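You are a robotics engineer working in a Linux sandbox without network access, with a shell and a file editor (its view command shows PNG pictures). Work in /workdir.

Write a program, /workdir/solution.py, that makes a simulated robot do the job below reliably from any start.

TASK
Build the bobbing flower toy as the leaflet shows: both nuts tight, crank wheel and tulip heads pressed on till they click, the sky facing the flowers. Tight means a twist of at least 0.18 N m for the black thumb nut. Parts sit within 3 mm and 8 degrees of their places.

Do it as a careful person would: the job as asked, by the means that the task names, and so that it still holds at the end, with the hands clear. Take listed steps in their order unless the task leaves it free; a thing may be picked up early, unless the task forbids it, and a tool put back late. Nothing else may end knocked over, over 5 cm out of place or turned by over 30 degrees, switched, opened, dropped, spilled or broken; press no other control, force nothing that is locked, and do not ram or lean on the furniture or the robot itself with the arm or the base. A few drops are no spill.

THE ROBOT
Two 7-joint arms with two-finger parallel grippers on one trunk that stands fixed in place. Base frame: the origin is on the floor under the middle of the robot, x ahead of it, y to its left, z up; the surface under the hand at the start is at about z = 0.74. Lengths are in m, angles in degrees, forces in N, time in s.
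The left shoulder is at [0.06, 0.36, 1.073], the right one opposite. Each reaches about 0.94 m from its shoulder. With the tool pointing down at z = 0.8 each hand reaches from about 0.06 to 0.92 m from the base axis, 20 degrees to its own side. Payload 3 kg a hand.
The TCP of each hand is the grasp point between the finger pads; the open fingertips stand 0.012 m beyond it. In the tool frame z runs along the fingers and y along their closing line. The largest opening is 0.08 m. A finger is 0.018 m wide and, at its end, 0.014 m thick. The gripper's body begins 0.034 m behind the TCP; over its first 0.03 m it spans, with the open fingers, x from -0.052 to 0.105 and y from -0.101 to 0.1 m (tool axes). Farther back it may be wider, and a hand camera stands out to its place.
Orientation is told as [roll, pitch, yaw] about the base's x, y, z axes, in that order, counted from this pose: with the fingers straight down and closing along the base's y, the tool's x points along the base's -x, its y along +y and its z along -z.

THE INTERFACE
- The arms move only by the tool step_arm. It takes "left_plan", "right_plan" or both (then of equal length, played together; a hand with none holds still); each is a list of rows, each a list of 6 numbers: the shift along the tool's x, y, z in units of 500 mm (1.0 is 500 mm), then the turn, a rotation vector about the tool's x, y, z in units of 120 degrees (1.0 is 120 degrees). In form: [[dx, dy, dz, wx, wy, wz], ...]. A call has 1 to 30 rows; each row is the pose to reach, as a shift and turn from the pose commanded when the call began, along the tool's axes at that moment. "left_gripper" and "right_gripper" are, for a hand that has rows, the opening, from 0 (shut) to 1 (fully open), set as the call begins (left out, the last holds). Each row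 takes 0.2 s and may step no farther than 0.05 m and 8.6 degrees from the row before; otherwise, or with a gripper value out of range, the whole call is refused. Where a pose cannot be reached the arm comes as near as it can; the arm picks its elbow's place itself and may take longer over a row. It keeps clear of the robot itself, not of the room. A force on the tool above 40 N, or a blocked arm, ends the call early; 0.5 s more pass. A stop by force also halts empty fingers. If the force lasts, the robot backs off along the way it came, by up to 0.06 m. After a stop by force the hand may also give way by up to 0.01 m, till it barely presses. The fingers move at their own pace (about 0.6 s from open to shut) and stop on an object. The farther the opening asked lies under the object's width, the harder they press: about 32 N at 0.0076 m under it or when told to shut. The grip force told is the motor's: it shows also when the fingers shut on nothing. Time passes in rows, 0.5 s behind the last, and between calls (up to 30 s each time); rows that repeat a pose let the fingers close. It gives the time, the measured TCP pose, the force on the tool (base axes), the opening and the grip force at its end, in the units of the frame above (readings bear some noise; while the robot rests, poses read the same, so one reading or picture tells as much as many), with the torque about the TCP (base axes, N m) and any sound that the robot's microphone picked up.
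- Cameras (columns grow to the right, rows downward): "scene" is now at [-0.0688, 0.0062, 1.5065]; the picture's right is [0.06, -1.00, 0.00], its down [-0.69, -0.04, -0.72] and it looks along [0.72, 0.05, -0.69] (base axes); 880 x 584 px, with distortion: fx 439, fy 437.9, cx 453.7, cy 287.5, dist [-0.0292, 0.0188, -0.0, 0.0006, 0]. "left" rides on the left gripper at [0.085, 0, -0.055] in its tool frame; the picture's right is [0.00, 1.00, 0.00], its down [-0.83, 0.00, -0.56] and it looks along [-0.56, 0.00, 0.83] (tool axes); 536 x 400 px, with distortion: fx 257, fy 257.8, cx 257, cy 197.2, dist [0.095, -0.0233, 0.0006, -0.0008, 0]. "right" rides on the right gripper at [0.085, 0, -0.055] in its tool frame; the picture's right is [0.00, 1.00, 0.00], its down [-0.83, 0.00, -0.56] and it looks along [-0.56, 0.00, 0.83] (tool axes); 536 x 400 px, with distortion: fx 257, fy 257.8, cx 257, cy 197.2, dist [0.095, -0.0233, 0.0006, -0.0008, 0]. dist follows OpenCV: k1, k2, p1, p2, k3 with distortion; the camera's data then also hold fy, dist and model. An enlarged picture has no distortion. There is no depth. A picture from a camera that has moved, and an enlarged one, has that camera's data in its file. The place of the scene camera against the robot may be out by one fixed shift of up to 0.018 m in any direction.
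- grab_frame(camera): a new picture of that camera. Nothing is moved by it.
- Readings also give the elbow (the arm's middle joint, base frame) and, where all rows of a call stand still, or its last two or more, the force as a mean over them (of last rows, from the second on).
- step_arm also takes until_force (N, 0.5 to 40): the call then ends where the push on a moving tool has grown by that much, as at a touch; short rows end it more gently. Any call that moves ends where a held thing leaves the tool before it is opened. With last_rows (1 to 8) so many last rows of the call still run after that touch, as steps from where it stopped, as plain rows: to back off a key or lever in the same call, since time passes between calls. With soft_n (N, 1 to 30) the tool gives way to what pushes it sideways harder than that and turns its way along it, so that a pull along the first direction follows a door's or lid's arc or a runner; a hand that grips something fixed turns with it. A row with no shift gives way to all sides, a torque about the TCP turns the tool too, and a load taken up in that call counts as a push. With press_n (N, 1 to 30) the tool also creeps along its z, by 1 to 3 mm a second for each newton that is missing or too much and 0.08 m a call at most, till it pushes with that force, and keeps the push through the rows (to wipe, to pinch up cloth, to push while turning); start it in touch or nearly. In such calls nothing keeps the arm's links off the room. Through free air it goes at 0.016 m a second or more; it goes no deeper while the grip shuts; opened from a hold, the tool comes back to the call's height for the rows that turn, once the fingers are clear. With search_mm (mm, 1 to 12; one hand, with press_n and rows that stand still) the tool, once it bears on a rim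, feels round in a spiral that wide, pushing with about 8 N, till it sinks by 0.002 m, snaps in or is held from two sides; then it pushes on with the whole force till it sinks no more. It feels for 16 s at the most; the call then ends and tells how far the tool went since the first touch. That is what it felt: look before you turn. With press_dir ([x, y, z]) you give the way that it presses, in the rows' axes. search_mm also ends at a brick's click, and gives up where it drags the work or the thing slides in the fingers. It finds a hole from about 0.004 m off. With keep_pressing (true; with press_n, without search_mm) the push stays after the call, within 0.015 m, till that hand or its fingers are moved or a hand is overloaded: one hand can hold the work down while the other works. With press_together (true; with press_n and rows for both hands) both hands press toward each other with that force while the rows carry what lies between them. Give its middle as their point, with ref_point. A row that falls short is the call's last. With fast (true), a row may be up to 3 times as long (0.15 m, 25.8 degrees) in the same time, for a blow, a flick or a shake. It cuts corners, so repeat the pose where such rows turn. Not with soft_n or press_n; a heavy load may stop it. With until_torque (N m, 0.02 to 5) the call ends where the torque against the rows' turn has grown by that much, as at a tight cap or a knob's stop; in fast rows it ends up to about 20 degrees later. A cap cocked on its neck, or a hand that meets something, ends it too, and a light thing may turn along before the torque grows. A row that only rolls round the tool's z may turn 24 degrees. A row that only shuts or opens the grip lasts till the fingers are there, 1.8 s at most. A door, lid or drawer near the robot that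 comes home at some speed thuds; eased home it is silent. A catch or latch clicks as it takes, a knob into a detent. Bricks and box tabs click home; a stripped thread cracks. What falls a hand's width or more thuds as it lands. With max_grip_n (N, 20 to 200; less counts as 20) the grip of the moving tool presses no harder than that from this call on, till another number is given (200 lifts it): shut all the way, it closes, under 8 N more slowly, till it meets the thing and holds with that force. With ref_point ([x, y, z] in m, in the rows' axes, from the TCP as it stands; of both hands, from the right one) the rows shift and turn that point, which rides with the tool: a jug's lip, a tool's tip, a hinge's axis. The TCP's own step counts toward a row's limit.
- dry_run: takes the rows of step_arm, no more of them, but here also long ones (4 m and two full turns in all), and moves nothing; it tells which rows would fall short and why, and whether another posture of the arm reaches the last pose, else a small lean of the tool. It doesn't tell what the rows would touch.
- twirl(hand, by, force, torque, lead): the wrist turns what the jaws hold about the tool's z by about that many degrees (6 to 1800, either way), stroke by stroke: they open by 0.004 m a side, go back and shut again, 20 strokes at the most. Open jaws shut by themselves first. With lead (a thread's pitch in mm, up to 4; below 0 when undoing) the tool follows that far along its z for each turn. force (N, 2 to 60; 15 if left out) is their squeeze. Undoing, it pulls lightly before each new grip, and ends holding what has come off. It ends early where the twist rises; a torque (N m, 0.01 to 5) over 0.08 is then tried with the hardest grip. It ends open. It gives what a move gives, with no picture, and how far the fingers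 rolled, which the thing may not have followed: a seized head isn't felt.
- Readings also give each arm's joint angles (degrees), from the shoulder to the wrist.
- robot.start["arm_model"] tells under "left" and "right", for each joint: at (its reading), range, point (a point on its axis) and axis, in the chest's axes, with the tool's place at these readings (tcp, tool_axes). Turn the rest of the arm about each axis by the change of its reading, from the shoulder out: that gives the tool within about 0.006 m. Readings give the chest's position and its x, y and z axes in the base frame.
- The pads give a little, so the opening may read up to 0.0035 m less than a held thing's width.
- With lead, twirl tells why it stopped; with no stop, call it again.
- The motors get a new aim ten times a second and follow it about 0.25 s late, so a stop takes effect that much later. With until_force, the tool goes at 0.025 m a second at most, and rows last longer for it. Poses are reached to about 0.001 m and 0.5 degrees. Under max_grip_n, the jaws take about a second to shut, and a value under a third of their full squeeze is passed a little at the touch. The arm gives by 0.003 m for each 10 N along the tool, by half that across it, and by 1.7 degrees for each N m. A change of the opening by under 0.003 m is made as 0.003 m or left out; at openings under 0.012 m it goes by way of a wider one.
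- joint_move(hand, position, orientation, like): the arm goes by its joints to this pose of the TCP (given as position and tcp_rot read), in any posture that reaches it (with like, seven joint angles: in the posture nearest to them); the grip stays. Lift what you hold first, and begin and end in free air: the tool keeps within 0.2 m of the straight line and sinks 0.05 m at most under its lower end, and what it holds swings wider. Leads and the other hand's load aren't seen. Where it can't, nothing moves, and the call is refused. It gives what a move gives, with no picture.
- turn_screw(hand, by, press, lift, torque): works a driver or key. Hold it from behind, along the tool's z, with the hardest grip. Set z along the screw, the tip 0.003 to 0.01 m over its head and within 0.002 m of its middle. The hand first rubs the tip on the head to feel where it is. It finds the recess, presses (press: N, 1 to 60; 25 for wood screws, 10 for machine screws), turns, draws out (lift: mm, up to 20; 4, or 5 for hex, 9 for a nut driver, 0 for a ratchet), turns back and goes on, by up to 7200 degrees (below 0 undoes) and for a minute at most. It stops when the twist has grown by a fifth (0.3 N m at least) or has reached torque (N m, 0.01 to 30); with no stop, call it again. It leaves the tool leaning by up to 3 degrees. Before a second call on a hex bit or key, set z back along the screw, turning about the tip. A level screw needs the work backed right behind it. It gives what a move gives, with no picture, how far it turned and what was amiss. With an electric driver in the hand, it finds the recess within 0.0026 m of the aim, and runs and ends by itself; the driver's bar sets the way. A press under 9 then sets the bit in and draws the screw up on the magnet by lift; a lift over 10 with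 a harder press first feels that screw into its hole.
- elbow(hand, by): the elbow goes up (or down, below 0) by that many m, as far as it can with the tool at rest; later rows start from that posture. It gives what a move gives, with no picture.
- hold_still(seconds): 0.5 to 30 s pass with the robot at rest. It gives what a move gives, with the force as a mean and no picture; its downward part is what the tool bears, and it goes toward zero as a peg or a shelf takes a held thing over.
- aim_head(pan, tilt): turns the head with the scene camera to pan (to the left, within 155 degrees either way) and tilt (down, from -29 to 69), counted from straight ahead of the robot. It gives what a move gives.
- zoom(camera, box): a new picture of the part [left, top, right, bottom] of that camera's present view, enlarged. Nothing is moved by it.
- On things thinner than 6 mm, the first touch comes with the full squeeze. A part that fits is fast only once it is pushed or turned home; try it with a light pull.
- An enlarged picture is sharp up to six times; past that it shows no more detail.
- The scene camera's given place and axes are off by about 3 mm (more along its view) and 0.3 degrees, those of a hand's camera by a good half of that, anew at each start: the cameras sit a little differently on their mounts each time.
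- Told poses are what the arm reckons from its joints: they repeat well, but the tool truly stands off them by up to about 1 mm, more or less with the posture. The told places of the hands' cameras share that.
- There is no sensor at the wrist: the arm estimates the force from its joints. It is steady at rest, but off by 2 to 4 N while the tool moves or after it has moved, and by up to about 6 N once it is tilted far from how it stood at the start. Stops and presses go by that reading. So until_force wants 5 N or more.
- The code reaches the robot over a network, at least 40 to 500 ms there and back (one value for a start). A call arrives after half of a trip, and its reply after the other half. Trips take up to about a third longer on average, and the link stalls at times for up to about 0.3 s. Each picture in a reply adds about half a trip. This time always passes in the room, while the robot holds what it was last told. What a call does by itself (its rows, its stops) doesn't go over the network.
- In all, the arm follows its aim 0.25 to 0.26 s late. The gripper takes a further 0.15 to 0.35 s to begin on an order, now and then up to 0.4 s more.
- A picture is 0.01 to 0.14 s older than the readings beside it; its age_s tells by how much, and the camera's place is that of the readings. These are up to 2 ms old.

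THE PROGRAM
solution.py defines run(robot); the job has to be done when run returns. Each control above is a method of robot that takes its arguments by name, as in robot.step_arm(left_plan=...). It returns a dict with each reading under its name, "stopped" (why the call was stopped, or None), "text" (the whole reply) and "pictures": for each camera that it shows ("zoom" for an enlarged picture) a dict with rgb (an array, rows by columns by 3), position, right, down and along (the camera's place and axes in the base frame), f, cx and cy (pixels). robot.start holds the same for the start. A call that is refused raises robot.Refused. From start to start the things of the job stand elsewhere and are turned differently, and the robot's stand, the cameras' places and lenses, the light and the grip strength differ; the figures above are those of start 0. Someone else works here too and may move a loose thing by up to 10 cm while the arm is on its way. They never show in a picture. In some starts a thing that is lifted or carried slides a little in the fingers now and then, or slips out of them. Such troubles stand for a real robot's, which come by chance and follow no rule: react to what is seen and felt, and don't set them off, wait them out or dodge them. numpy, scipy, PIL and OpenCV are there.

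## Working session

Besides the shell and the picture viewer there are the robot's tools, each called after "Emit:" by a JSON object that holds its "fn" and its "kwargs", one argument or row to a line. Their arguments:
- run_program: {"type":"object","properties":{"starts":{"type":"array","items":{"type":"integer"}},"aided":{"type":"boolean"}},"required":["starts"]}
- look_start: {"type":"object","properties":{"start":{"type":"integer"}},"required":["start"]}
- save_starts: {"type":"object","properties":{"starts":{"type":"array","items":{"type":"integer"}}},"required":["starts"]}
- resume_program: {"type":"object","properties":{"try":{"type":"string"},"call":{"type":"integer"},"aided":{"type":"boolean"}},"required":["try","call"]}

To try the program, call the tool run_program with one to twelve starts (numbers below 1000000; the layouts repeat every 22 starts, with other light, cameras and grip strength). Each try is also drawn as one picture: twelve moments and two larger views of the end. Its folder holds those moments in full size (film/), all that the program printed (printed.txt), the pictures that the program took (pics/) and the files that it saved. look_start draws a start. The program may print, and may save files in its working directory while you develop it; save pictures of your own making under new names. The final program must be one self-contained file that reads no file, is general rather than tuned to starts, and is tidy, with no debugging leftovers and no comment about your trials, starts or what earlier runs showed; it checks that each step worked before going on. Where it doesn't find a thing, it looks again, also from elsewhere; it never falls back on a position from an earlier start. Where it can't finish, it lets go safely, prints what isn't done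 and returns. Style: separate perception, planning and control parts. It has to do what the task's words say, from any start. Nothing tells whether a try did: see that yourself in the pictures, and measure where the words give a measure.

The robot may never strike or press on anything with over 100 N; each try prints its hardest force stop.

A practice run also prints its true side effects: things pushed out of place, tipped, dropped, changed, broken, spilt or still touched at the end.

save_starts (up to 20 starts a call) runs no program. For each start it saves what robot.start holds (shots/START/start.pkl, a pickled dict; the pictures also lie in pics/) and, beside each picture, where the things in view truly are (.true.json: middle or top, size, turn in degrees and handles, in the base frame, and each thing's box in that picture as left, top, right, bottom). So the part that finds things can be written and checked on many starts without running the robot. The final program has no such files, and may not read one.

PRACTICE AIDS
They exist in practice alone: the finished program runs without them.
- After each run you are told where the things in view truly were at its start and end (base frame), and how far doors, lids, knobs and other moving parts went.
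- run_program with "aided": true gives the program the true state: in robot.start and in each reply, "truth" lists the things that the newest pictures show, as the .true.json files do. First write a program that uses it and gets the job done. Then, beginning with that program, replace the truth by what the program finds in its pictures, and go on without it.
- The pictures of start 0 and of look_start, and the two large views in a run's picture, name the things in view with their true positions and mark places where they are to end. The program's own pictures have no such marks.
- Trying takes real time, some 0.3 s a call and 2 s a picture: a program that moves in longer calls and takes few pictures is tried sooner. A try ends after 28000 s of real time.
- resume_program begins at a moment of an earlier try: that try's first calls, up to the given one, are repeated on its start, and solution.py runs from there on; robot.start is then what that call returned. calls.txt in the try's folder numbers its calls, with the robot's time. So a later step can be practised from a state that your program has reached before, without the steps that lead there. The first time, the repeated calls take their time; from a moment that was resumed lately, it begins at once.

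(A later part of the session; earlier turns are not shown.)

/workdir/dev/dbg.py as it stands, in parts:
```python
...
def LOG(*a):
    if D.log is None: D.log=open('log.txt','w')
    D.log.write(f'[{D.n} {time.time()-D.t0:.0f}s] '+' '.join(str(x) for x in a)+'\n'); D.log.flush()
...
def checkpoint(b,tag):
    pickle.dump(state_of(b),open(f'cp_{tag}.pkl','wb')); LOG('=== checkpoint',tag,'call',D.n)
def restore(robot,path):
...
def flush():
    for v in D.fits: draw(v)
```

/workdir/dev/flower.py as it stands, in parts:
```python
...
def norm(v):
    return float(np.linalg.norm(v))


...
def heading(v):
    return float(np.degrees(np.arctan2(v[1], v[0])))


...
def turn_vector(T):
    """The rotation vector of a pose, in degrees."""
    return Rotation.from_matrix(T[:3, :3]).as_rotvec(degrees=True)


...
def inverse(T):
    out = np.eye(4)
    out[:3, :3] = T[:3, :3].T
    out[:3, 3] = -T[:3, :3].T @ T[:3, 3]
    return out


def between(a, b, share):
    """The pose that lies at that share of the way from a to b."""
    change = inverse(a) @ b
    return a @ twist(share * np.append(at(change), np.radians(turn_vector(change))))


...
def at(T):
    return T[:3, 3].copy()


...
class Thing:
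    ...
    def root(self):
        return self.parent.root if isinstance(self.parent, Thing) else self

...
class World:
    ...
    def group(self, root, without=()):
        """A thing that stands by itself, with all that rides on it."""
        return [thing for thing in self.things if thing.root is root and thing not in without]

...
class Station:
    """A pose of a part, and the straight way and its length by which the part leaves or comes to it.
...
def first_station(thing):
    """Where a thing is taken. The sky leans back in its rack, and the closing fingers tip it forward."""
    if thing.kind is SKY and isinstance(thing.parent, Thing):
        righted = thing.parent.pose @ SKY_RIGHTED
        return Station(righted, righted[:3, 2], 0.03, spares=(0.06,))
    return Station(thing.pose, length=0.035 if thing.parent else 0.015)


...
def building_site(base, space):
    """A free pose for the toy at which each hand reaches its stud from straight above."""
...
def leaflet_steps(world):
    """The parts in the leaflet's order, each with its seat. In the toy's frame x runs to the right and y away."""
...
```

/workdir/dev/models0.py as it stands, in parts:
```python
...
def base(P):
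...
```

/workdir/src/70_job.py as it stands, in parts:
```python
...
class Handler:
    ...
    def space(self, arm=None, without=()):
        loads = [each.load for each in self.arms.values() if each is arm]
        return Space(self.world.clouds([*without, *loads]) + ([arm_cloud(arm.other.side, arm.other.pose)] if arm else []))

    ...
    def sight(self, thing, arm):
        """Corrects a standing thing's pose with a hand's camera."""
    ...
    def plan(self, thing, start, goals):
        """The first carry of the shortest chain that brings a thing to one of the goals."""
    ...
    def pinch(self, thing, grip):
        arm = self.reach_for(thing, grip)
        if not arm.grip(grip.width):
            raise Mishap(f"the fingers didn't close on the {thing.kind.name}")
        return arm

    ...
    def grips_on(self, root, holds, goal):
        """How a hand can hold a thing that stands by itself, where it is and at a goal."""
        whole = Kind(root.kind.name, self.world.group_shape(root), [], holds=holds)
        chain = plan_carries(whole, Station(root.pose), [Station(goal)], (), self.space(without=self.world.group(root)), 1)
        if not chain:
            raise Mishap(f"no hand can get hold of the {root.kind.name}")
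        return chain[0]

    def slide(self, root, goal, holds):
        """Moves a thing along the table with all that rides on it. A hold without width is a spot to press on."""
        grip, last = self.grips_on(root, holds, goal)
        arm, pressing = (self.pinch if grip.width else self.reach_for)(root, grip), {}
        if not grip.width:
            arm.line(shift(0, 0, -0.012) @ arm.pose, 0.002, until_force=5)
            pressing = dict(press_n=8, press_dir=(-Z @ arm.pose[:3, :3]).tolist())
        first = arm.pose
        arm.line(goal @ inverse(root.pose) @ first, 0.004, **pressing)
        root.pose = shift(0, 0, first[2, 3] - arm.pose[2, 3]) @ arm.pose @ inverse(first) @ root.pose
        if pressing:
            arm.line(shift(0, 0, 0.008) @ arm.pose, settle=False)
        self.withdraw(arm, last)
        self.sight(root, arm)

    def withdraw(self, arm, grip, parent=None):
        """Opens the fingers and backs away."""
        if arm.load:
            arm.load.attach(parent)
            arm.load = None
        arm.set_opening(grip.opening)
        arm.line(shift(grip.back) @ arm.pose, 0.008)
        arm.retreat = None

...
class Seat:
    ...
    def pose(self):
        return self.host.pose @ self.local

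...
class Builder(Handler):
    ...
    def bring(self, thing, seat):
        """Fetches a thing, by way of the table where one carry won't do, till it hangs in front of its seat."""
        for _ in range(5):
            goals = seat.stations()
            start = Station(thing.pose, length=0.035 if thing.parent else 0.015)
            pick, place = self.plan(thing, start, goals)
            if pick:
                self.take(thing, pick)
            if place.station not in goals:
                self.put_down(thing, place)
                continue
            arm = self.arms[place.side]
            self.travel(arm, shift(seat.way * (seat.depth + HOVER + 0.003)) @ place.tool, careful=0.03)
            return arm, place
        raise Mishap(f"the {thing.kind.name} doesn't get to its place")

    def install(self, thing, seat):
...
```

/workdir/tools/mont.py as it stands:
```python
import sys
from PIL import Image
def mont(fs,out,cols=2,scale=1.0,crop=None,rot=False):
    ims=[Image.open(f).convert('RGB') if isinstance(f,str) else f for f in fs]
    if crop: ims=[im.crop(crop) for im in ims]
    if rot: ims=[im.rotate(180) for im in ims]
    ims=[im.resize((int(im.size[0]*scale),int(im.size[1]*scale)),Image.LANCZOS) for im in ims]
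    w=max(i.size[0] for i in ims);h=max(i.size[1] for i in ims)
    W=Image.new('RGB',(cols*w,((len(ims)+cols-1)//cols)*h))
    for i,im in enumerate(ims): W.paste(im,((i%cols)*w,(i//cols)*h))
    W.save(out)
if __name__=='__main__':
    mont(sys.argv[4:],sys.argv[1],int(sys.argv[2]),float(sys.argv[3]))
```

```bash
cd /workdir && cat dev/dbg.py dev/t2.py dev/t3.py dev/build.py tools/dry.py tools/cp.py tools/ov.py tools/worlds.py tools/top.py
```

```text
# ---------------- development hooks (not part of the final program)
import pickle,time,os,sys
np.set_printoptions(suppress=True,linewidth=170,precision=2)
class D: log=None; n=0; pic=0; t0=time.time(); b=None; draw=True; fits=[]
def LOG(*a):
    if D.log is None: D.log=open('log.txt','w')
    D.log.write(f'[{D.n} {time.time()-D.t0:.0f}s] '+' '.join(str(x) for x in a)+'\n'); D.log.flush()
def PS(T): return f"{np.round(at(T)*1000,1)} yaw {swing_and_yaw(T)[1]:.0f} lean {angle_between(T[:3,2],-Z):.0f}>{heading(T[:3,2]):.0f}"
_call=Rig.call
def call(s,tool,**k):
    D.n+=1
    r=_call(s,tool,**k)
    if tool=='zoom': return r
    h=k.get('hand') or ('left' if 'left_plan' in k else 'right'); a=s.arms[h]
    LOG(' ',tool,h,len(k.get(h+'_plan',[])),{x:(round(y,3) if isinstance(y,float) else y) for x,y in k.items() if 'plan' not in x and x!='hand'},PS(a.pose),'F',a.force.round(1),'o',round(a.opening*1000,1),('STOP '+r['stopped'][:110]) if r.get('stopped') else '',('SOUND '+str(r['sound'])) if r.get('sound') else '')
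    extra=[l for l in r['text'].split('\n') if not l.startswith(('left_','right_','time','chest','head'))]
    if extra and (tool!='step_arm' or 'press_n' in k or 'sound' in r['text']): LOG('     TEXT',' | '.join(extra)[:500])
    return r
Rig.call=call
_look=Rig.look
def look(s,name,points,slack=.0003):
    v=_look(s,name,points,slack); v.num=D.n; return v
Rig.look=look
_fit=fit
NAMES={id(k.shape):k.name for k in globals().values() if isinstance(k,Kind)}; NAMES.update({id(k.shape):k.name for k in STEMS+TULIPS})
def fit(guesses,views,others=(),reach=.004):
    r=_fit(guesses,views,others,reach)
    LOG('    fit',[getattr(v,'num',0) for v in views],' | '.join(f"{NAMES.get(id(g.shape),'grp')} s{g.support:.2f} n{g.points} d{np.r_[g.change[:3]*1000,np.degrees(g.change[3:])].round(1)}" for g in guesses),{k:(x*1000).round(1).tolist() for k,x in r.items() if norm(x)>.0003})
    for v in views: v.last=getattr(v,'last',{}); v.last.update({id(g.shape):(g.shape,g.pose,r[v.name],[(h.shape,h.pose) for h in guesses if h is not g]+list(others)) for g in guesses})
    for v in D.fits:
        if v not in views: draw(v)
    D.fits=list(views)
    return r
def draw(v):
    if not D.draw: return
    im=np.clip(v.rgb*1.25,0,255).astype('u1'); o0=v.origin
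    for sh,T,d,others in list(v.last.values())[-3:]:
        v.origin=o0+d; o=Outline(v,sh,T,others+v.hands,120); off,st=o.match(v,.001)
        for p,dd,s in zip(o.pixels,off,st):
            c=(0,255,0) if s>.4 and abs(dd)*np.median(o.depth)/v.focal<.0006 else (255,255,0) if s>.4 else (255,0,255)
            cv2.circle(im,(int(p[0]*16),int(p[1]*16)),14,c,-1,cv2.LINE_AA,4)
    v.origin=o0
    if v.axes[1]@Z>.2: im=np.ascontiguousarray(im[::-1,::-1])
    cv2.putText(im,f'{v.num} {v.name}',(3,14),0,.5,(255,255,0)); os.makedirs('ov',exist_ok=True); cv2.imwrite(f'ov/{v.num:04d}.jpg',im[...,::-1])
def traced(cls,name,show=lambda s,a,r:''):
    f=getattr(cls,name)
    def g(s,*a,**k):
        LOG(name,*[x.kind.name if isinstance(x,Thing) else x.side for x in a if isinstance(x,(Thing,Arm))]); t=time.time()
        try: r=f(s,*a,**k)
        except Mishap as e: LOG('  !!',name,e); raise
        m=show(s,a,r)
        if m: LOG('  ->',name,m,f'{time.time()-t:.1f}s')
        return r
    setattr(cls,name,g)
def GS(g): return 'held' if g is None else f"{g.side} {PS(g.tool)} open {g.opening*1000:.0f} back {(g.back*1000).round(0)} cost {g.cost:.1f} in-part {(at(inverse(g.station.pose)@g.tool)*1000).round(0)}"
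traced(Handler,'plan',lambda s,a,r:'\n      pick '+GS(r[0])+'\n      place '+GS(r[1]))
traced(Handler,'grips_on',lambda s,a,r:'\n      pick '+GS(r[0])+'\n      place '+GS(r[1]))
for n in 'take slide put_down survey calibrate_head withdraw'.split(): traced(Handler,n)
traced(Handler,'second_eye',lambda s,a,r:r)
for n in 'insert measure'.split(): traced(Builder,n)
_misfit=Seat.misfit
def misfit(s,t):
    r=_misfit(s,t); LOG('  misfit',t.kind.name,f'out {r[0]*1000:.1f} beside {r[1]*1000:.1f} askew {r[2]:.1f}'); return r
Seat.misfit=misfit
def state_of(b):
    w=b.world; ix={id(t):i for i,t in enumerate(w.things)}
    return dict(n=D.n,things=[(t.local,None if t.parent is None else t.parent.side if isinstance(t.parent,Arm) else ix[id(t.parent)],{k:v for k,v in vars(t).items() if k not in('kind','shape','local','parent')}) for t in w.things],
        sensors={k:(vars(s.told),s.error,s.palette.cloth if s.palette else None) for k,s in b.rig.sensors.items()},widths={h:a.load_width for h,a in b.arms.items()},
        readings={k:v for k,v in b.rig.readings.items() if k not in('pictures','truth')},extra={k:v for k,v in vars(b).items() if isinstance(v,(int,float,str,np.ndarray))})
def checkpoint(b,tag):
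    pickle.dump(state_of(b),open(f'cp_{tag}.pkl','wb')); LOG('=== checkpoint',tag,'call',D.n)
def restore(robot,path):
    S=pickle.load(open(path,'rb')); st=robot.start
    class R: pass
    fake=R(); fake.start=dict(S['readings'],pictures={k:dict(position=v[0]['origin'],right=v[0]['axes'][0],down=v[0]['axes'][1],along=v[0]['axes'][2],f=v[0]['focal'],cx=v[0]['middle'][0],cy=v[0]['middle'][1],rgb=np.zeros((v[0]['size'][1],v[0]['size'][0],3))) for k,v in S['sensors'].items()})
    b=Builder(fake); b.rig.robot=robot; D.n=S['n']; vars(b).update(S['extra'])
    if st and 'left_position' in st: b.rig.readings=st
    for k,(_,e,c) in S['sensors'].items(): b.rig.sensors[k].error=e; b.rig.sensors[k].palette=Palette(np.array([c]))
    for t,(T,p,more) in zip(b.world.things,S['things']):
        t.local=T; t.parent=None if p is None else b.arms[p] if isinstance(p,str) else b.world.things[p]; vars(t).update(more)
        if isinstance(p,str): b.arms[p].load=t; b.arms[p].load_width=S['widths'][p]
    return b
def flush():
    for v in D.fits: draw(v)
def run(robot):
    b=restore(robot,'/workdir/runs/014_start0/cp_survey.pkl'); w=b.world
    try:
        goal=building_site(w.base.pose,b.space(without=[w.base])); goal=shift(at(goal)-at(w.base.pose))@w.base.pose
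        LOG('goal',at(goal)*1000,heading(goal[:3,0]))
        b.slide(w.base,goal,[((0,0,38),X,0,0),((0,0,38),Y,0,0)]); LOG('got',at(w.base.pose)*1000,heading(w.base.pose[:3,0])); checkpoint(b,'slid')
        for k,(t,s) in enumerate(list(leaflet_steps(w))[:4]):
            b.install(t,s); checkpoint(b,f'i{k}')
    except Mishap as e: print('MISHAP',e)
    finally: flush()
def run(robot):
    b=restore(robot,'/workdir/runs/014_start0/cp_survey.pkl'); w=b.world; arm=b.arms['left']; R=w.racks[2]; D.n=23
    try:
        for k in range(5):
            arm.line(shift(-.012,0,0)@arm.pose,.003); R.pose=shift(-.01,0,0)@R.pose
            b.sight(R,arm); LOG('rack',at(R.pose)*1000,heading(R.pose[:3,0]))
    except Mishap as e: print('MISHAP',e)
    finally: flush()
"""usage: build.py [hook]  -> concatenates src/*.py into flower.py (importable) and solution.py (plus a dev hook)"""
import glob,sys
def text(): return ''.join(open(f).read() for f in sorted(glob.glob('/workdir/src/[0-9]*.py')))
if __name__=='__main__':
    t=text(); open('/workdir/dev/flower.py','w').write(t)
    if len(sys.argv)>1:
        for h in sys.argv[1:]:
            if h!='final': t+='\n\n'+open(f'/workdir/dev/{h}.py').read()
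        open('/workdir/solution.py','w').write(t)
import sys,time; sys.path.insert(0,'/workdir/tools')
from worlds import *
import flower
def PS(T): return f"{angle_between(T[:3,2],-Z):.0f}>{heading(T[:3,2]):.0f}"
def site(w):
    old=w.base.pose; w.base.pose=building_site(old,Space(w.clouds(w.group(w.base)))); T=w.base.pose
    return f"<{at(T)[:2].round(3).tolist()} {heading(T[:3,0]):.0f} d{norm(at(T)-at(old))*1000:.0f} "+'/'.join(f"{posture(s,T@at_mm(*st,135)@DOWN)[0]:.3f}" for s,st in zip(HANDS,STUDS))+'>'
def dry(n,verbose=False,only=None):
    w=world(n); out=[f"{n}:"]
    for k,(th,seat) in enumerate(leaflet_steps(w)):
        t=time.time(); ch=None
        if k==1: site(w)
        if k==4: w.racks[0].pose=giving_way(w.racks[0],w.racks[0].pose,Space(w.clouds([w.racks[0]]))); out.append(site(w))
        if th.kind is FENCE:
            R=w.racks[2]; h=R.pose; R.pose=swung_in(R,h,Space(w.clouds(w.group(R)))); old=w.base.pose
            w.base.pose=T=finishing_site(old,th.pose,Space(w.clouds(w.group(w.base)))); out.append(f"<pull {norm(turn_vector(inverse(h)@R.pose)):.0f} B {((at(T)-at(old))[:2]*1000).round().astype(int).tolist()} {heading(T[:3,0]):.0f}>")
        if only and k not in only:
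            th.attach(seat.host,seat.pose)
            if th.kind in STEMS: th.pose=shift(0,0,-.006)@th.pose
            continue
        space=Space(w.clouds([th])); stops=resting_places(th.kind,space)
        for c in(1,2):
            ch=plan_carries(th.kind,first_station(th),seat.stations(),stops,space,c)
            if ch: break
        nm=''.join(x[:3] for x in th.kind.name.split()[:1])
        if ch: m=nm+':'+''.join(a.side[0].upper() for a,b in ch)+(f'({sum(a.cost+b.cost for a,b in ch):.0f})' if sum(a.cost+b.cost for a,b in ch)>1.5 else '')+(f'v{ch[-1][1].station.short*1000:.0f}' if ch[-1][1].station.short else '')
        else: m=nm+':---'
        if verbose: print(m,f'{time.time()-t:.1f}s',[(PS(a.tool),round(a.cost,1),PS(b.tool),round(b.cost,1),(at(inverse(b.station.pose)@b.tool)*1000).round().tolist()) for a,b in ch or []])
        elif time.time()-t>6: m+=f'[{time.time()-t:.0f}s]'
        out.append(m); th.attach(seat.host,shift(-seat.way*ch[-1][1].station.short)@ch[-1][1].station.pose if ch else seat.pose)
        if th.kind in STEMS: th.pose=shift(0,0,-.006)@th.pose
    print(' '.join(out),flush=True); return w
if __name__=='__main__':
    only=eval(sys.argv[2]) if len(sys.argv)>2 else None; ns=eval(sys.argv[1])
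    for n in np.ravel(ns): dry(int(n),np.ndim(ns)==0,only)
"offline Builder from a checkpoint: cp(path)"
import sys,glob; sys.path.insert(0,'/workdir/dev')
import os; os.makedirs('/tmp/off',exist_ok=True); os.chdir('/tmp/off')
exec(open('/workdir/dev/flower.py').read()+open('/workdir/dev/dbg.py').read())
def LOG(*a): print(*a)
class Fake: start=None
def cp(run,tag): return restore(Fake(),sorted(glob.glob(f'/workdir/runs/*{run}*/cp_{tag}.pkl'))[-1])
"usage: ov.py run cols scale n1 n2 a-b ..."
import sys,glob,os; sys.path.insert(0,'/workdir/tools')
from mont import mont
run=sorted(glob.glob(f'/workdir/runs/*{sys.argv[1]}*'))[-1]; fs=sorted(glob.glob(run+'/ov/*.jpg')); sel=[]
for a in sys.argv[4:]:
    lo,hi=(map(int,a.split('-')) if '-' in a else (int(a),int(a))); sel+=[f for f in fs if lo<=int(os.path.basename(f)[:4])<=hi]
from PIL import Image
ims=[Image.open(f).convert('RGB') for f in (sel or fs)]; ims=[i.resize((536,int(i.size[1]*536/i.size[0]))) if i.size[0]>600 and len(ims)>2 else i for i in ims]
mont(ims,'/workdir/pics/a.png',int(sys.argv[2]),float(sys.argv[3])); print(run,len(ims))
"Builds World poses of all 22 layouts from the saved truth (tulips and leaflet from the start picture)."
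import sys,pickle,json; sys.path.insert(0,'/workdir/dev')
from flower import *
def make(n):
    st=pickle.load(open(f'/workdir/shots/{n}/start.pkl','rb')); p=st['pictures']['scene']; TR={}
    for c in('scene','left','right'):
        for t in json.load(open(f'/workdir/shots/{n}/pics/000_{c}.true.json'))['things']:
            if not any(np.allclose(t['centre'],u['centre']) for u in TR.get(t['name'],[])): TR.setdefault(t['name'],[]).append(t)
    w=World(); P=lambda t,yaw=None:shift(*t['centre'][:2],TABLE)@turn(Z,t['yaw'] if yaw is None else yaw)
    K=np.array([[p['f'],0,p['cx']],[0,p.get('fy',p['f']),p['cy']],[0,0,1]]); K2=np.array([[2*p['f'],0,2*p['cx']],[0,2*p['f'],2*p['cy']],[0,0,1]])
    m=cv2.initUndistortRectifyMap(K,np.array(p['dist']),None,K2,(1760,1168),cv2.CV_32FC1); q=dict(rgb=cv2.remap(p['rgb'],*m,cv2.INTER_CUBIC),f=K2[0,0],cx=K2[0,2],cy=K2[1,2])
    v=View(q,'scene',Sensor(p).told,.015,[],None); px=v.project(grid(steps(.53,.95,.015),steps(-.55,.55,.015),[TABLE]))[0]; v.palette=Palette(v.colours(px[v.shows(px)][None])[0])
    w.base.pose=P(TR['crank toy base'][0]); w.of_kind(DECK)[0].pose=P(TR['green deck'][0])
    g=search(DECK.shape,DECK.rests[:1],[v],(at(w.of_kind(DECK)[0].pose),(.03,.03)),[],(10,10,.01,.1,.1,10),(-110,-70)); v.slack=1e-4
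    g=search(DECK.shape,DECK.rests[:1],[v],(at(w.of_kind(DECK)[0].pose),(.03,.03)),[],(10,10,.01,.1,.1,10),(-110,-70)); v.origin+=at(w.of_kind(DECK)[0].pose)-at(g.pose)
    c=TR['camshaft'][0]; w.racks[0].pose=P(c,c['yaw']-180)@at_mm(-7,0,0)
    W=max(TR['blue side wall'],key=lambda t:t['centre'][1]); w.racks[1].pose=P(W)@at_mm(59 if len(TR['blue side wall'])>1 else 30,0,0)
    w.racks[2].pose=P(TR['sky board'][0])@at_mm(0,-35,0)
    for name,u in(('red toadstool',-69),('long green stem',-23),('short green stem',23),('medium green stem',69)):
        if name in TR: w.racks[3].pose=P(TR[name][0])@at_mm(-u,0,0)
    for k,name in((NUT,'black thumb nut'),(LEAF,'leaf pair')):
        for th,t in zip(w.of_kind(k),TR.get(name,[])): th.pose=P(t)
    for th in w.things:
        if not th.known and th.parent is None:
            g=search(th.shape,th.kind.rests[:1],[v],WORK_AREA,w.placed(),FLAT,(-110,-70) if th is w.leaflet else None)
            if g and g.support>.35: th.pose=g.pose
    print(n,[t.kind.name for t in w.things if not t.known],flush=True)
    return [t.local if t.parent is None else None for t in w.things]
def world(n):
    w=World()
    for t,T in zip(w.things,pickle.load(open('/workdir/dev/worlds.pkl','rb'))[n]):
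        if t.parent is None: t.local=T
    return w
if __name__=='__main__': pickle.dump({n:make(n) for n in range(22)},open('/workdir/dev/worlds.pkl','wb'))
import sys; sys.path.insert(0,'/workdir/tools')
from worlds import *
from PIL import Image
from mont import mont
COL=[(90,110,130),(190,150,90),(0,0,0),(0,130,40),(130,230,40),(0,0,255),(255,130,0),(255,0,0),(255,255,0),(160,0,220),(255,255,255),(80,200,255),(200,200,200)]
def top(w,text='',extra=(),s=400):
    im=np.full((int(.62*s),int(1.1*s),3),(60,75,95),'u1'); Q=[]
    for sh,T in w.placed()+list(extra): Q+=[(q[:,2].mean(),q,p) for q,p in zip(apply(T,sh.quads),sh.paint)]
    for _,q,p in sorted(Q,key=lambda x:x[0]): cv2.fillConvexPoly(im,(np.c_[(.55-q[:,1])*s,(1.1-q[:,0])*s]*16).astype('i4'),COL[p],8,4)
    cv2.line(im,(0,int(.6*s)),(2000,int(.6*s)),(255,200,0)); cv2.putText(im,text,(3,14),0,.5,(255,255,0)); return Image.fromarray(im)
if __name__=='__main__': mont([top(world(n),str(n),s=340) for n in range(22)],'/workdir/pics/a.png',5)
```

View /workdir/start0/pics/000_scene.png

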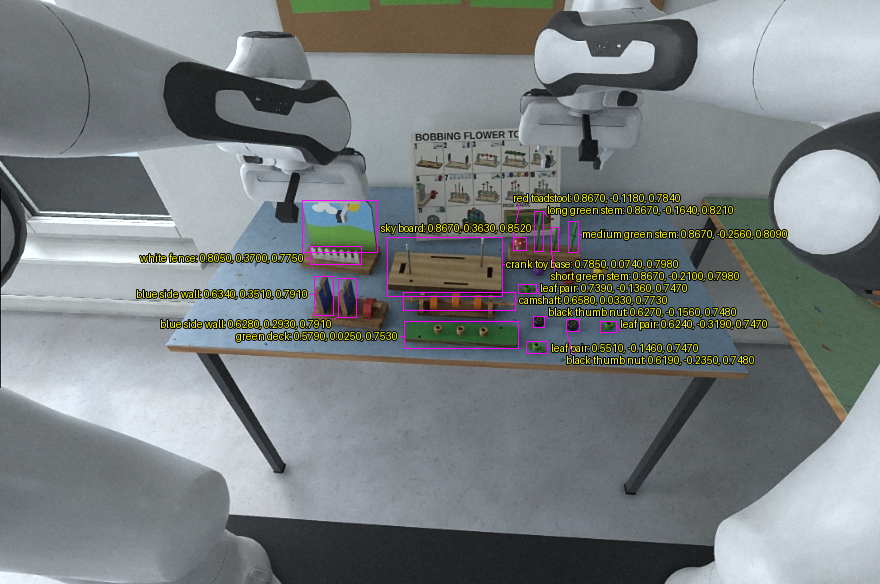

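```bash
cd /workdir && python - <<'E'
import re
p='src/70_job.py'; s=open(p).read()
a=s.index('    def slide(self, root, goal, holds):'); b=s.index('    def withdraw(self')
s=s[:a]+'''    def slide(self, root, goal, holds):
        """Moves a thing along the table with all that rides on it."""
        grip, last = self.grips_on(root, holds, goal)
        arm = self.pinch(root, grip)
        held, start = inverse(root.pose) @ arm.pose, root.pose
        count = 1 + int(max(norm(at(goal) - at(start)) / 0.004, norm(turn_vector(inverse(start) @ goal)) / 1.5))
        arm.run([between(start, goal, min(k / count, 1)) @ held for k in range(1, count + 3)])
        root.pose = goal
        self.withdraw(arm, last)
        self.sight(root, arm)

'''+s[b:]
s=s.replace('''            start = Station(thing.pose, length=0.035 if thing.parent else 0.015)
            pick, place = self.plan(thing, start, goals)''','''            pick, place = self.plan(thing, first_station(thing), goals)''')
open(p,'w').write(s)
E
cat > dev/t2.py <<'E'
BY_WALL=[((-115,0,z),Y,55.2,c) for z,c in ((60,0),(70,.3),(80,.6))]
def run(robot):
    b=restore(robot,'/workdir/runs/014_start0/cp_survey.pkl'); w=b.world
    try:
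        for k,(t,s) in enumerate(list(leaflet_steps(w))[:4]):
            if k==1:
                goal=building_site(w.base.pose,b.space(without=w.group(w.base)))
                LOG('goal',at(goal)*1000,heading(goal[:3,0]))
                b.slide(w.base,goal,BY_WALL); LOG('got',at(w.base.pose)*1000,heading(w.base.pose[:3,0])); checkpoint(b,'slid')
            b.install(t,s); checkpoint(b,f'i{k}')
    except Mishap as e: print('MISHAP',e)
    finally: flush()
E
python dev/build.py dbg t2; (timeout 3000 python tools/dry.py "range(22)" "list(range(16))" > /tmp/dry16.txt 2>&1 &)
```

```text
(no output)
```

Emit:
{"fn": "resume_program", "kwargs": {
  "try": "014_start0",
  "call": 16
}}

```text
start 0: the program ran to its end; ended at 178 s after 63 calls; force stops 0; side effects: toy wall1 is still touched; picture: runs/020_start0/film.png
truly, at the start (base frame, m): crank toy base middle [0.785, 0.074, 0.798], turned -91.0 degrees; blue side wall middle [0.634, 0.351, 0.791], turned -95.0 degrees; blue side wall middle [0.628, 0.293, 0.791], turned -95.0 degrees; camshaft middle [0.658, 0.033, 0.773], turned 99.0 degrees; green deck middle [0.579, 0.025, 0.753], turned -91.0 degrees; medium green stem middle [0.867, -0.256, 0.809], turned -90.0 degrees; leaf pair middle [0.739, -0.136, 0.747], turned -75.0 degrees; long green stem middle [0.867, -0.164, 0.821], turned -90.0 degrees; leaf pair middle [0.551, -0.146, 0.747], turned -109.0 degrees; short green stem middle [0.867, -0.21, 0.798], turned -90.0 degrees; leaf pair middle [0.624, -0.319, 0.747], turned -56.0 degrees; red toadstool middle [0.867, -0.118, 0.784], turned -90.0 degrees; white fence middle [0.805, 0.37, 0.775], turned -97.0 degrees; sky board middle [0.867, 0.363, 0.852], turned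 -97.0 degrees; black thumb nut middle [0.627, -0.156, 0.748], turned -71.0 degrees; black thumb nut middle [0.619, -0.235, 0.748], turned -107.0 degrees
truly, at the end (base frame, m): crank toy base middle [0.776, 0.033, 0.798], turned -99.0 degrees; blue side wall middle [0.794, 0.147, 0.789], turned -99.0 degrees; blue side wall middle [0.758, -0.079, 0.808], turned -97.0 degrees; camshaft middle [0.658, 0.033, 0.773], turned 99.0 degrees; green deck middle [0.579, 0.025, 0.753], turned -91.0 degrees; medium green stem middle [0.867, -0.256, 0.809], turned -90.0 degrees; leaf pair middle [0.739, -0.136, 0.747], turned -75.0 degrees; long green stem middle [0.867, -0.164, 0.821], turned -90.0 degrees; leaf pair middle [0.551, -0.146, 0.747], turned -109.0 degrees; short green stem middle [0.867, -0.21, 0.798], turned -90.0 degrees; leaf pair middle [0.624, -0.319, 0.747], turned -56.0 degrees; red toadstool middle [0.867, -0.118, 0.784], turned -90.0 degrees; white fence middle [0.805, 0.37, 0.775], turned -97.0 degrees; sky board middle [0.867, 0.363, 0.852], turned -97.0 degrees; black thumb nut middle [0.627, -0.156, 0.748], turned -71.0 degrees; black thumb nut middle [0.619, -0.235, 0.748], turned -107.0 degrees
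MISHAP the wall doesn't go in
```

```bash
cd /workdir && cut -c1-230 runs/020_start0/log.txt; python tools/ov.py 020 4 0.8
```

```text
[16 1s] plan wall
[16 2s]   -> plan 
      pick left [651.5 349.8 807.9] yaw -5 lean 0>-172 open 34 back [ 0.  0. 55.] cost 0.0 in-part [ 0. 18. 60.]
      place left [804.3 189.3 806.9] yaw -1 lean 0>172 open 34 back [ 0. -0. 55.] cost 0.0 in-part [ 0. 18. 60.] 1.1s
[16 2s] take wall
[17 5s]   step_arm left 22 {'left_gripper': 0.425} [651.7 349.6 862.9] yaw -5 lean 0>175 F [-0.7 -0.3  0.4] o 33.9  
[18 6s]     fit [18] grp s0.87 n128 d[-0.8 -0.9  0.6  0.2  0.1 -0.4] {}
[18 6s]     fit [18] wall s0.98 n42 d[ 1.2 -0.2 -0.8 -0.2 -0.  -0.3] {}
[19 7s]   step_arm left 1 {} [652.8 349.2 852.2] yaw -6 lean 0>174 F [-1.4 -0.6  0.7] o 33.9  
[20 8s]   step_arm left 7 {'until_force': 8} [651.7 348.4 807.9] yaw -6 lean 0>174 F [-0.5 -0.3  0. ] o 33.9  
[21 8s]     fit [21] grp s0.97 n107 d[ 0.   0.3 -0.1  0.   0.1  0.1] {}
[21 8s]     fit [21] wall s1.00 n34 d[-0.3 -0.1  0.1 -0.2 -0.4  0.3] {}
[22 9s]   step_arm left 1 {'left_gripper': 0.0} [651.7 348.5 808. ] yaw -6 lean 0>174 F [-0.6 -0.1  0.1] o 11.9  
[23 11s]   step_arm left 6 {} [651.1 348.5 842.5] yaw -6 lean 0>174 F [-0.5  0.3 -2.3] o 11.5  
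[24 17s]   step_arm left 19 {} [805.4 189.7 881.8] yaw -0 lean 0>161 F [-1.   1.4 -0.7] o 11.5  
[25 20s]   step_arm left 8 {'until_force': 8} [804.8 188.5 829.6] yaw -0 lean 0>-135 F [-0.3  0.7  0.6] o 11.5  
[25 20s] second_eye left
[26 25s]   step_arm right 19 {} [ 656.8 -130.  1001.4] yaw 63 lean 4>77 F [-1.4 -0.2  0.6] o 80.1  
[27 28s]   step_arm right 13 {} [732.3  -6.9 885.4] yaw 75 lean 6>76 F [ 0.5 -0.1  0.1] o 80.1  
[27 28s]   -> second_eye right 8.5s
[27 28s] insert left wall
[27 28s] measure left wall
[29 30s]     fit [28, 29] base s0.85 n322 d[-1.2 -0.7 -0.3 -0.   0.  -0.5] {'right': [-0.2, -0.6, 0.3]}
[29 30s]     fit [28, 29] wall s0.88 n153 d[ 1.3 -1.  -0.5  0.9  0.7  0.5] {'right': [-0.2, 0.9, -1.5]}
[29 30s]     fit [28, 29] wall s0.77 n160 d[-0.1 -0.5  0.   0.6  0.1  0.3] | base s0.86 n322 d[-0.1  0.1 -0.1 -0.  -0.   0. ] {'right': [-0.4, -0.6, 0.2]}
[30 32s]   step_arm left 5 {'until_force': 8} [804.9 189.5 824.9] yaw -1 lean 2>79 F [0.  0.5 2.6] o 11.5  
[30 32s] measure left wall
[32 34s]     fit [31, 32] base s0.86 n303 d[ 0.2 -0.2 -0.2 -0.  -0.1 -0.1] {'right': [-0.3, -1.5, 0.3]}
[32 34s]     fit [31, 32] wall s0.89 n148 d[-0.2 -0.3 -0.   0.4  0.1  0.1] {'right': [-0.2, -0.8, -1.5]}
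[32 34s]     fit [31, 32] wall s0.90 n155 d[-0.3  0.6  0.1 -1.9 -0.4  0.2] | base s0.86 n326 d[-0.1 -0.1  0.1  0.   0.2  0. ] {'right': [0.1, -0.4, -0.4]}
[33 36s]   step_arm left 4 {'until_force': 8} [804.8 188.9 825.1] yaw -0 lean 0>135 F [-0.3  1.5  1.7] o 11.5  
[34 40s]   step_arm left 17 {'until_force': 9} [805.1 188.9 805.8] yaw -0 lean 0>135 F [-2.5  1.1  3.1] o 11.5  
[34 40s] withdraw left base
[35 41s]   step_arm left 1 {'left_gripper': 0.425} [805.1 188.8 804.6] yaw -0 lean 0>135 F [-2.8  1.9  0.4] o 33.6  
[36 42s]   step_arm left 10 {} [805.3 188.8 859.2] yaw -0 lean 0>135 F [-0.5  0.5 -1.2] o 33.6  
[38 43s]     fit [37, 38] base s0.85 n330 d[ 0.   0.3 -0.   0.1 -0.1 -0. ] {'right': [-0.0, -0.3, 0.1]}
[38 44s]     fit [37, 38] wall s0.93 n142 d[ 0.7 -0.6 -0.4 -0.2  0.   0.6] {'left': [-2.0, -0.2, 1.3], 'right': [1.3, 0.8, -1.2]}
[38 44s]   misfit wall out -0.4 beside 1.2 askew 0.6
[39 45s]   step_arm right 21 {'right_gripper': 1.0} [ 492.2 -403.5  998.8] yaw 39 lean 2>67 F [-1.1  1.1  0.5] o 80.1  
[40 47s]   step_arm right 11 {} [ 400.7 -550.  1000.7] yaw 25 lean 0>-110 F [0.7 0.8 1. ] o 80.1  
[40 47s] === checkpoint i0 call 40
[40 59s] goal [773.99  33.83 740.45] -100.08696682812071
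[40 59s] slide base
[40 59s] grips_on base
[40 59s]   -> grips_on 
      pick left [786.3 188.8 810.5] yaw 89 lean 15>-92 open 77 back [ 0. 14. 53.] cost 0.0 in-part [-115.    0.   70.]
      place left [794.3 147.  810.5] yaw 80 lean 15>-101 open 77 back [ 3. 14. 53.] cost 0.0 in-part [-115.    0.   70.] 0.3s
[41 64s]   step_arm left 21 {'left_gripper': 0.965} [786.3 202.5 863.8] yaw 89 lean 15>-92 F [-0.9  0.3 -0.1] o 77.7  
[42 65s]     fit [42] grp s0.95 n195 d[ 0.4  0.8 -0.  -0.  -0.4 -0. ] {}
[43 66s]   step_arm left 1 {} [786.7 201.  852.9] yaw 89 lean 15>-90 F [-1.2  0.3  2.9] o 77.7  
[44 67s]   step_arm left 7 {'until_force': 8} [787.5 189.9 810.7] yaw 89 lean 15>-90 F [-0.7  0.5  2.3] o 77.7  
[45 67s]     fit [45] grp s0.77 n180 d[-0.2  0.  -0.1  0.  -0.2  0. ] {}
[46 68s]   step_arm left 4 {'until_force': 8} [786.  189.4 810. ] yaw 89 lean 15>-90 F [-0.2  0.6  1.5] o 77.7  
[47 70s]   step_arm left 1 {'left_gripper': 0.0} [786.  189.4 809.9] yaw 89 lean 15>-90 F [0.  0.6 1.5] o 55.6  
[48 72s]   step_arm left 13 {} [793.9 147.1 810.2] yaw 80 lean 15>-100 F [0.7 3.3 1.1] o 55.6  
[48 72s] withdraw left
[49 73s]   step_arm left 1 {'left_gripper': 0.965} [793.9 147.  810.2] yaw 80 lean 15>-100 F [0.1 1.5 0.8] o 77.7  
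[50 74s]   step_arm left 10 {} [796.3 161.4 863.2] yaw 80 lean 15>-100 F [-0.6  0.2  1. ] o 77.7  
[51 75s]     fit [51] grp s0.91 n193 d[ 2.  -0.3  0.1 -0.1 -0.3  1.1] {}
[51 75s] got [776.3   33.43 740.53] -98.99534446458857
[51 75s] === checkpoint slid call 51
[51 75s] plan wall
[51 75s]   -> plan 
      pick left [610.  294.5 816.6] yaw -5 lean 15>-5 open 34 back [-14.   1.  53.] cost 0.0 in-part [  0. -18.  68.]
      place left [740.3 -77.2 814.6] yaw -9 lean 15>-9 open 34 back [-14.   2.  53.] cost 0.0 in-part [  0. -18.  68.] 0.1s
[51 75s] take wall
[52 77s]   step_arm left 23 {'left_gripper': 0.425} [596.2 296.  869.7] yaw -5 lean 15>-5 F [-0.7  1.1  0.8] o 33.9  
[53 78s]     fit [53] grp s1.00 n152 d[ 0.3 -0.1 -0.9  0.1  0.1  0.2] {}
[53 79s]     fit [53] wall s0.96 n51 d[ 1.2 -0.2  0.  -0.2 -1.1  0.2] {}
[54 79s]   step_arm left 2 {} [600.6 294.9 858. ] yaw -5 lean 15>-4 F [-1.9 -0.1  1.2] o 33.9  
[55 80s]   step_arm left 7 {'until_force': 8} [610.4 294.1 815.1] yaw -5 lean 16>-5 F [-0.3  1.  -0.9] o 33.9  
[56 81s]     fit [56] grp s0.97 n142 d[ 0.2  0.1 -0.  -0.  -0.  -0.1] {}
[56 81s]     fit [56] wall s0.95 n60 d[-0.9 -0.2  0.6 -0.2  0.4 -0.4] {}
[57 82s]   step_arm left 1 {'left_gripper': 0.0} [610.5 294.1 815.2] yaw -5 lean 16>-5 F [-0.4  0.9 -0.8] o 11.5  
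[58 84s]   step_arm left 6 {} [611.  294.6 849.9] yaw -5 lean 16>-5 F [-1.7  0.3 -2.4] o 11.5  
[59 91s]   step_arm left 25 {} [741.3 -76.8 891. ] yaw -9 lean 15>-9 F [ 0.6  2.7 -0.2] o 11.5  
[60 94s]   step_arm left 8 {'until_force': 8} [740.6 -77.1 836.9] yaw -9 lean 15>-9 F [-0.8  1.   1.5] o 11.5  
[60 94s] second_eye left
[61 99s]   step_arm right 25 {} [ 758.7 -284.8  884.9] yaw 90 lean 6>90 F [-0.1  0.7  0.6] o 80.1  
[61 99s]   -> second_eye right 5.8s
[61 99s] insert left wall
[61 99s] measure left wall
[63 101s]     fit [62, 63] grp s0.84 n274 d[-1.3 -0.6 -0.5  0.  -0.   0.1] {'right': [-0.6, -0.1, -1.0]}
[63 101s]     fit [62, 63] wall s0.83 n188 d[ 0.9 -0.6 -1.6  0.4  0.3  0.8] {'right': [-1.5, 1.5, -0.7]}
[63 101s]     fit [62, 63] wall s0.84 n184 d[-0.5 -0.   1.  -0.1 -0.  -0.1] | grp s0.83 n269 d[-0.3  0.1  0.2 -0.   0.1 -0. ] {'right': [-0.7, 0.8, -1.2]}
[64 103s]   step_arm left 5 {'until_force': 8} [739.7 -77.4 831.8] yaw -8 lean 16>-6 F [-1.2 -0.5  1.4] o 11.5  
[64 103s] measure left wall
[66 105s]     fit [65, 66] grp s0.83 n258 d[ 0.2 -0.1 -0.1  0.  -0.  -0. ] {'right': [-0.6, 0.1, -1.1]}
[66 105s]     fit [65, 66] wall s0.88 n195 d[ 0.5 -0.1 -0.9 -0.1 -0.   0.2] {'right': [-1.4, 2.1, -1.0]}
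[66 105s]     fit [65, 66] wall s0.84 n193 d[-0.5  0.   1.1 -0.1 -0.  -0. ] | grp s0.82 n261 d[-0.3  0.1  0.3 -0.   0.1 -0. ] {'right': [-0.6, 1.6, -1.6]}
[67 106s]   step_arm left 4 {'until_force': 8} [739.7 -77.4 831.7] yaw -8 lean 16>-7 F [-0.9  0.6  1.2] o 11.5  
[68 109s]   step_arm left 17 {'until_force': 9} [739.7 -77.8 825.7] yaw -8 lean 16>-8 F [-0.8  1.2  1.9] o 11.5 STOP stopped in row 10 (left hand): the force on the tool changed by as much as was asked; the commanded pose now l 
[69 110s]   step_arm left 5 {} [739.5 -77.  831.7] yaw -7 lean 16>-5 F [-0.2 -0.7 -0.8] o 11.5  
[69 110s] measure left wall
[71 111s]     fit [70, 71] grp s0.82 n262 d[ 0.3  0.1 -0.1  0.1 -0.1  0. ] {'right': [-0.6, 0.3, -1.0]}
[71 112s]     fit [70, 71] wall s0.88 n199 d[ 0.5 -0.  -0.8 -0.2 -0.1 -0. ] {'right': [-1.2, 2.7, -1.2]}
[71 112s]     fit [70, 71] wall s0.90 n192 d[-0.5  0.1  1.  -0.   0.  -0.2] | grp s0.80 n266 d[-0.3  0.1  0.3 -0.   0.1 -0. ] {'right': [-0.4, 2.3, -1.9]}
[72 113s]   step_arm left 4 {'until_force': 8} [739.4 -76.9 832.6] yaw -8 lean 15>-8 F [-1.1 -0.4 -0.6] o 11.5  
[73 116s]   step_arm left 17 {'until_force': 9} [740.  -77.6 825.8] yaw -8 lean 15>-8 F [-0.2 -0.3  2.3] o 11.5 STOP stopped in row 10 (left hand): the force on the tool changed by as much as was asked; the commanded pose now l 
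[74 118s]   step_arm left 5 {} [739.4 -76.7 832. ] yaw -8 lean 16>-8 F [-1.6 -0.7 -0.5] o 11.5  
[74 118s] measure left wall
[76 119s]     fit [75, 76] grp s0.80 n259 d[ 0.1 -0.2  0.1  0.  -0.1  0. ] {'right': [-0.7, 0.3, -0.8]}
[76 119s]     fit [75, 76] wall s0.85 n197 d[ 0.5 -0.  -1.2  0.3  0.   0.1] {'right': [-1.3, 1.8, -0.4]}
[76 119s]     fit [75, 76] wall s0.87 n185 d[-0.4 -0.   0.9  0.1 -0.   0.2] | grp s0.83 n258 d[-0.2  0.1  0.3 -0.   0.1 -0. ] {'right': [-0.6, 1.7, -1.3]}
[77 121s]   step_arm left 4 {'until_force': 8} [739.8 -76.9 832.4] yaw -7 lean 15>-8 F [-0.6 -1.3 -1. ] o 11.5  
[78 123s]   step_arm left 17 {'until_force': 9} [739.7 -78.  825.9] yaw -7 lean 16>-7 F [-0.7  0.7  0.6] o 11.5 STOP stopped in row 10 (left hand): the force on the tool changed by as much as was asked; the commanded pose now l 
[79 125s]   step_arm left 5 {} [740.1 -76.9 831.8] yaw -7 lean 16>-7 F [-1.1  0.5 -1.6] o 11.5  
[79 125s]   !! insert the wall doesn't go in
/workdir/runs/020_start0 21
```

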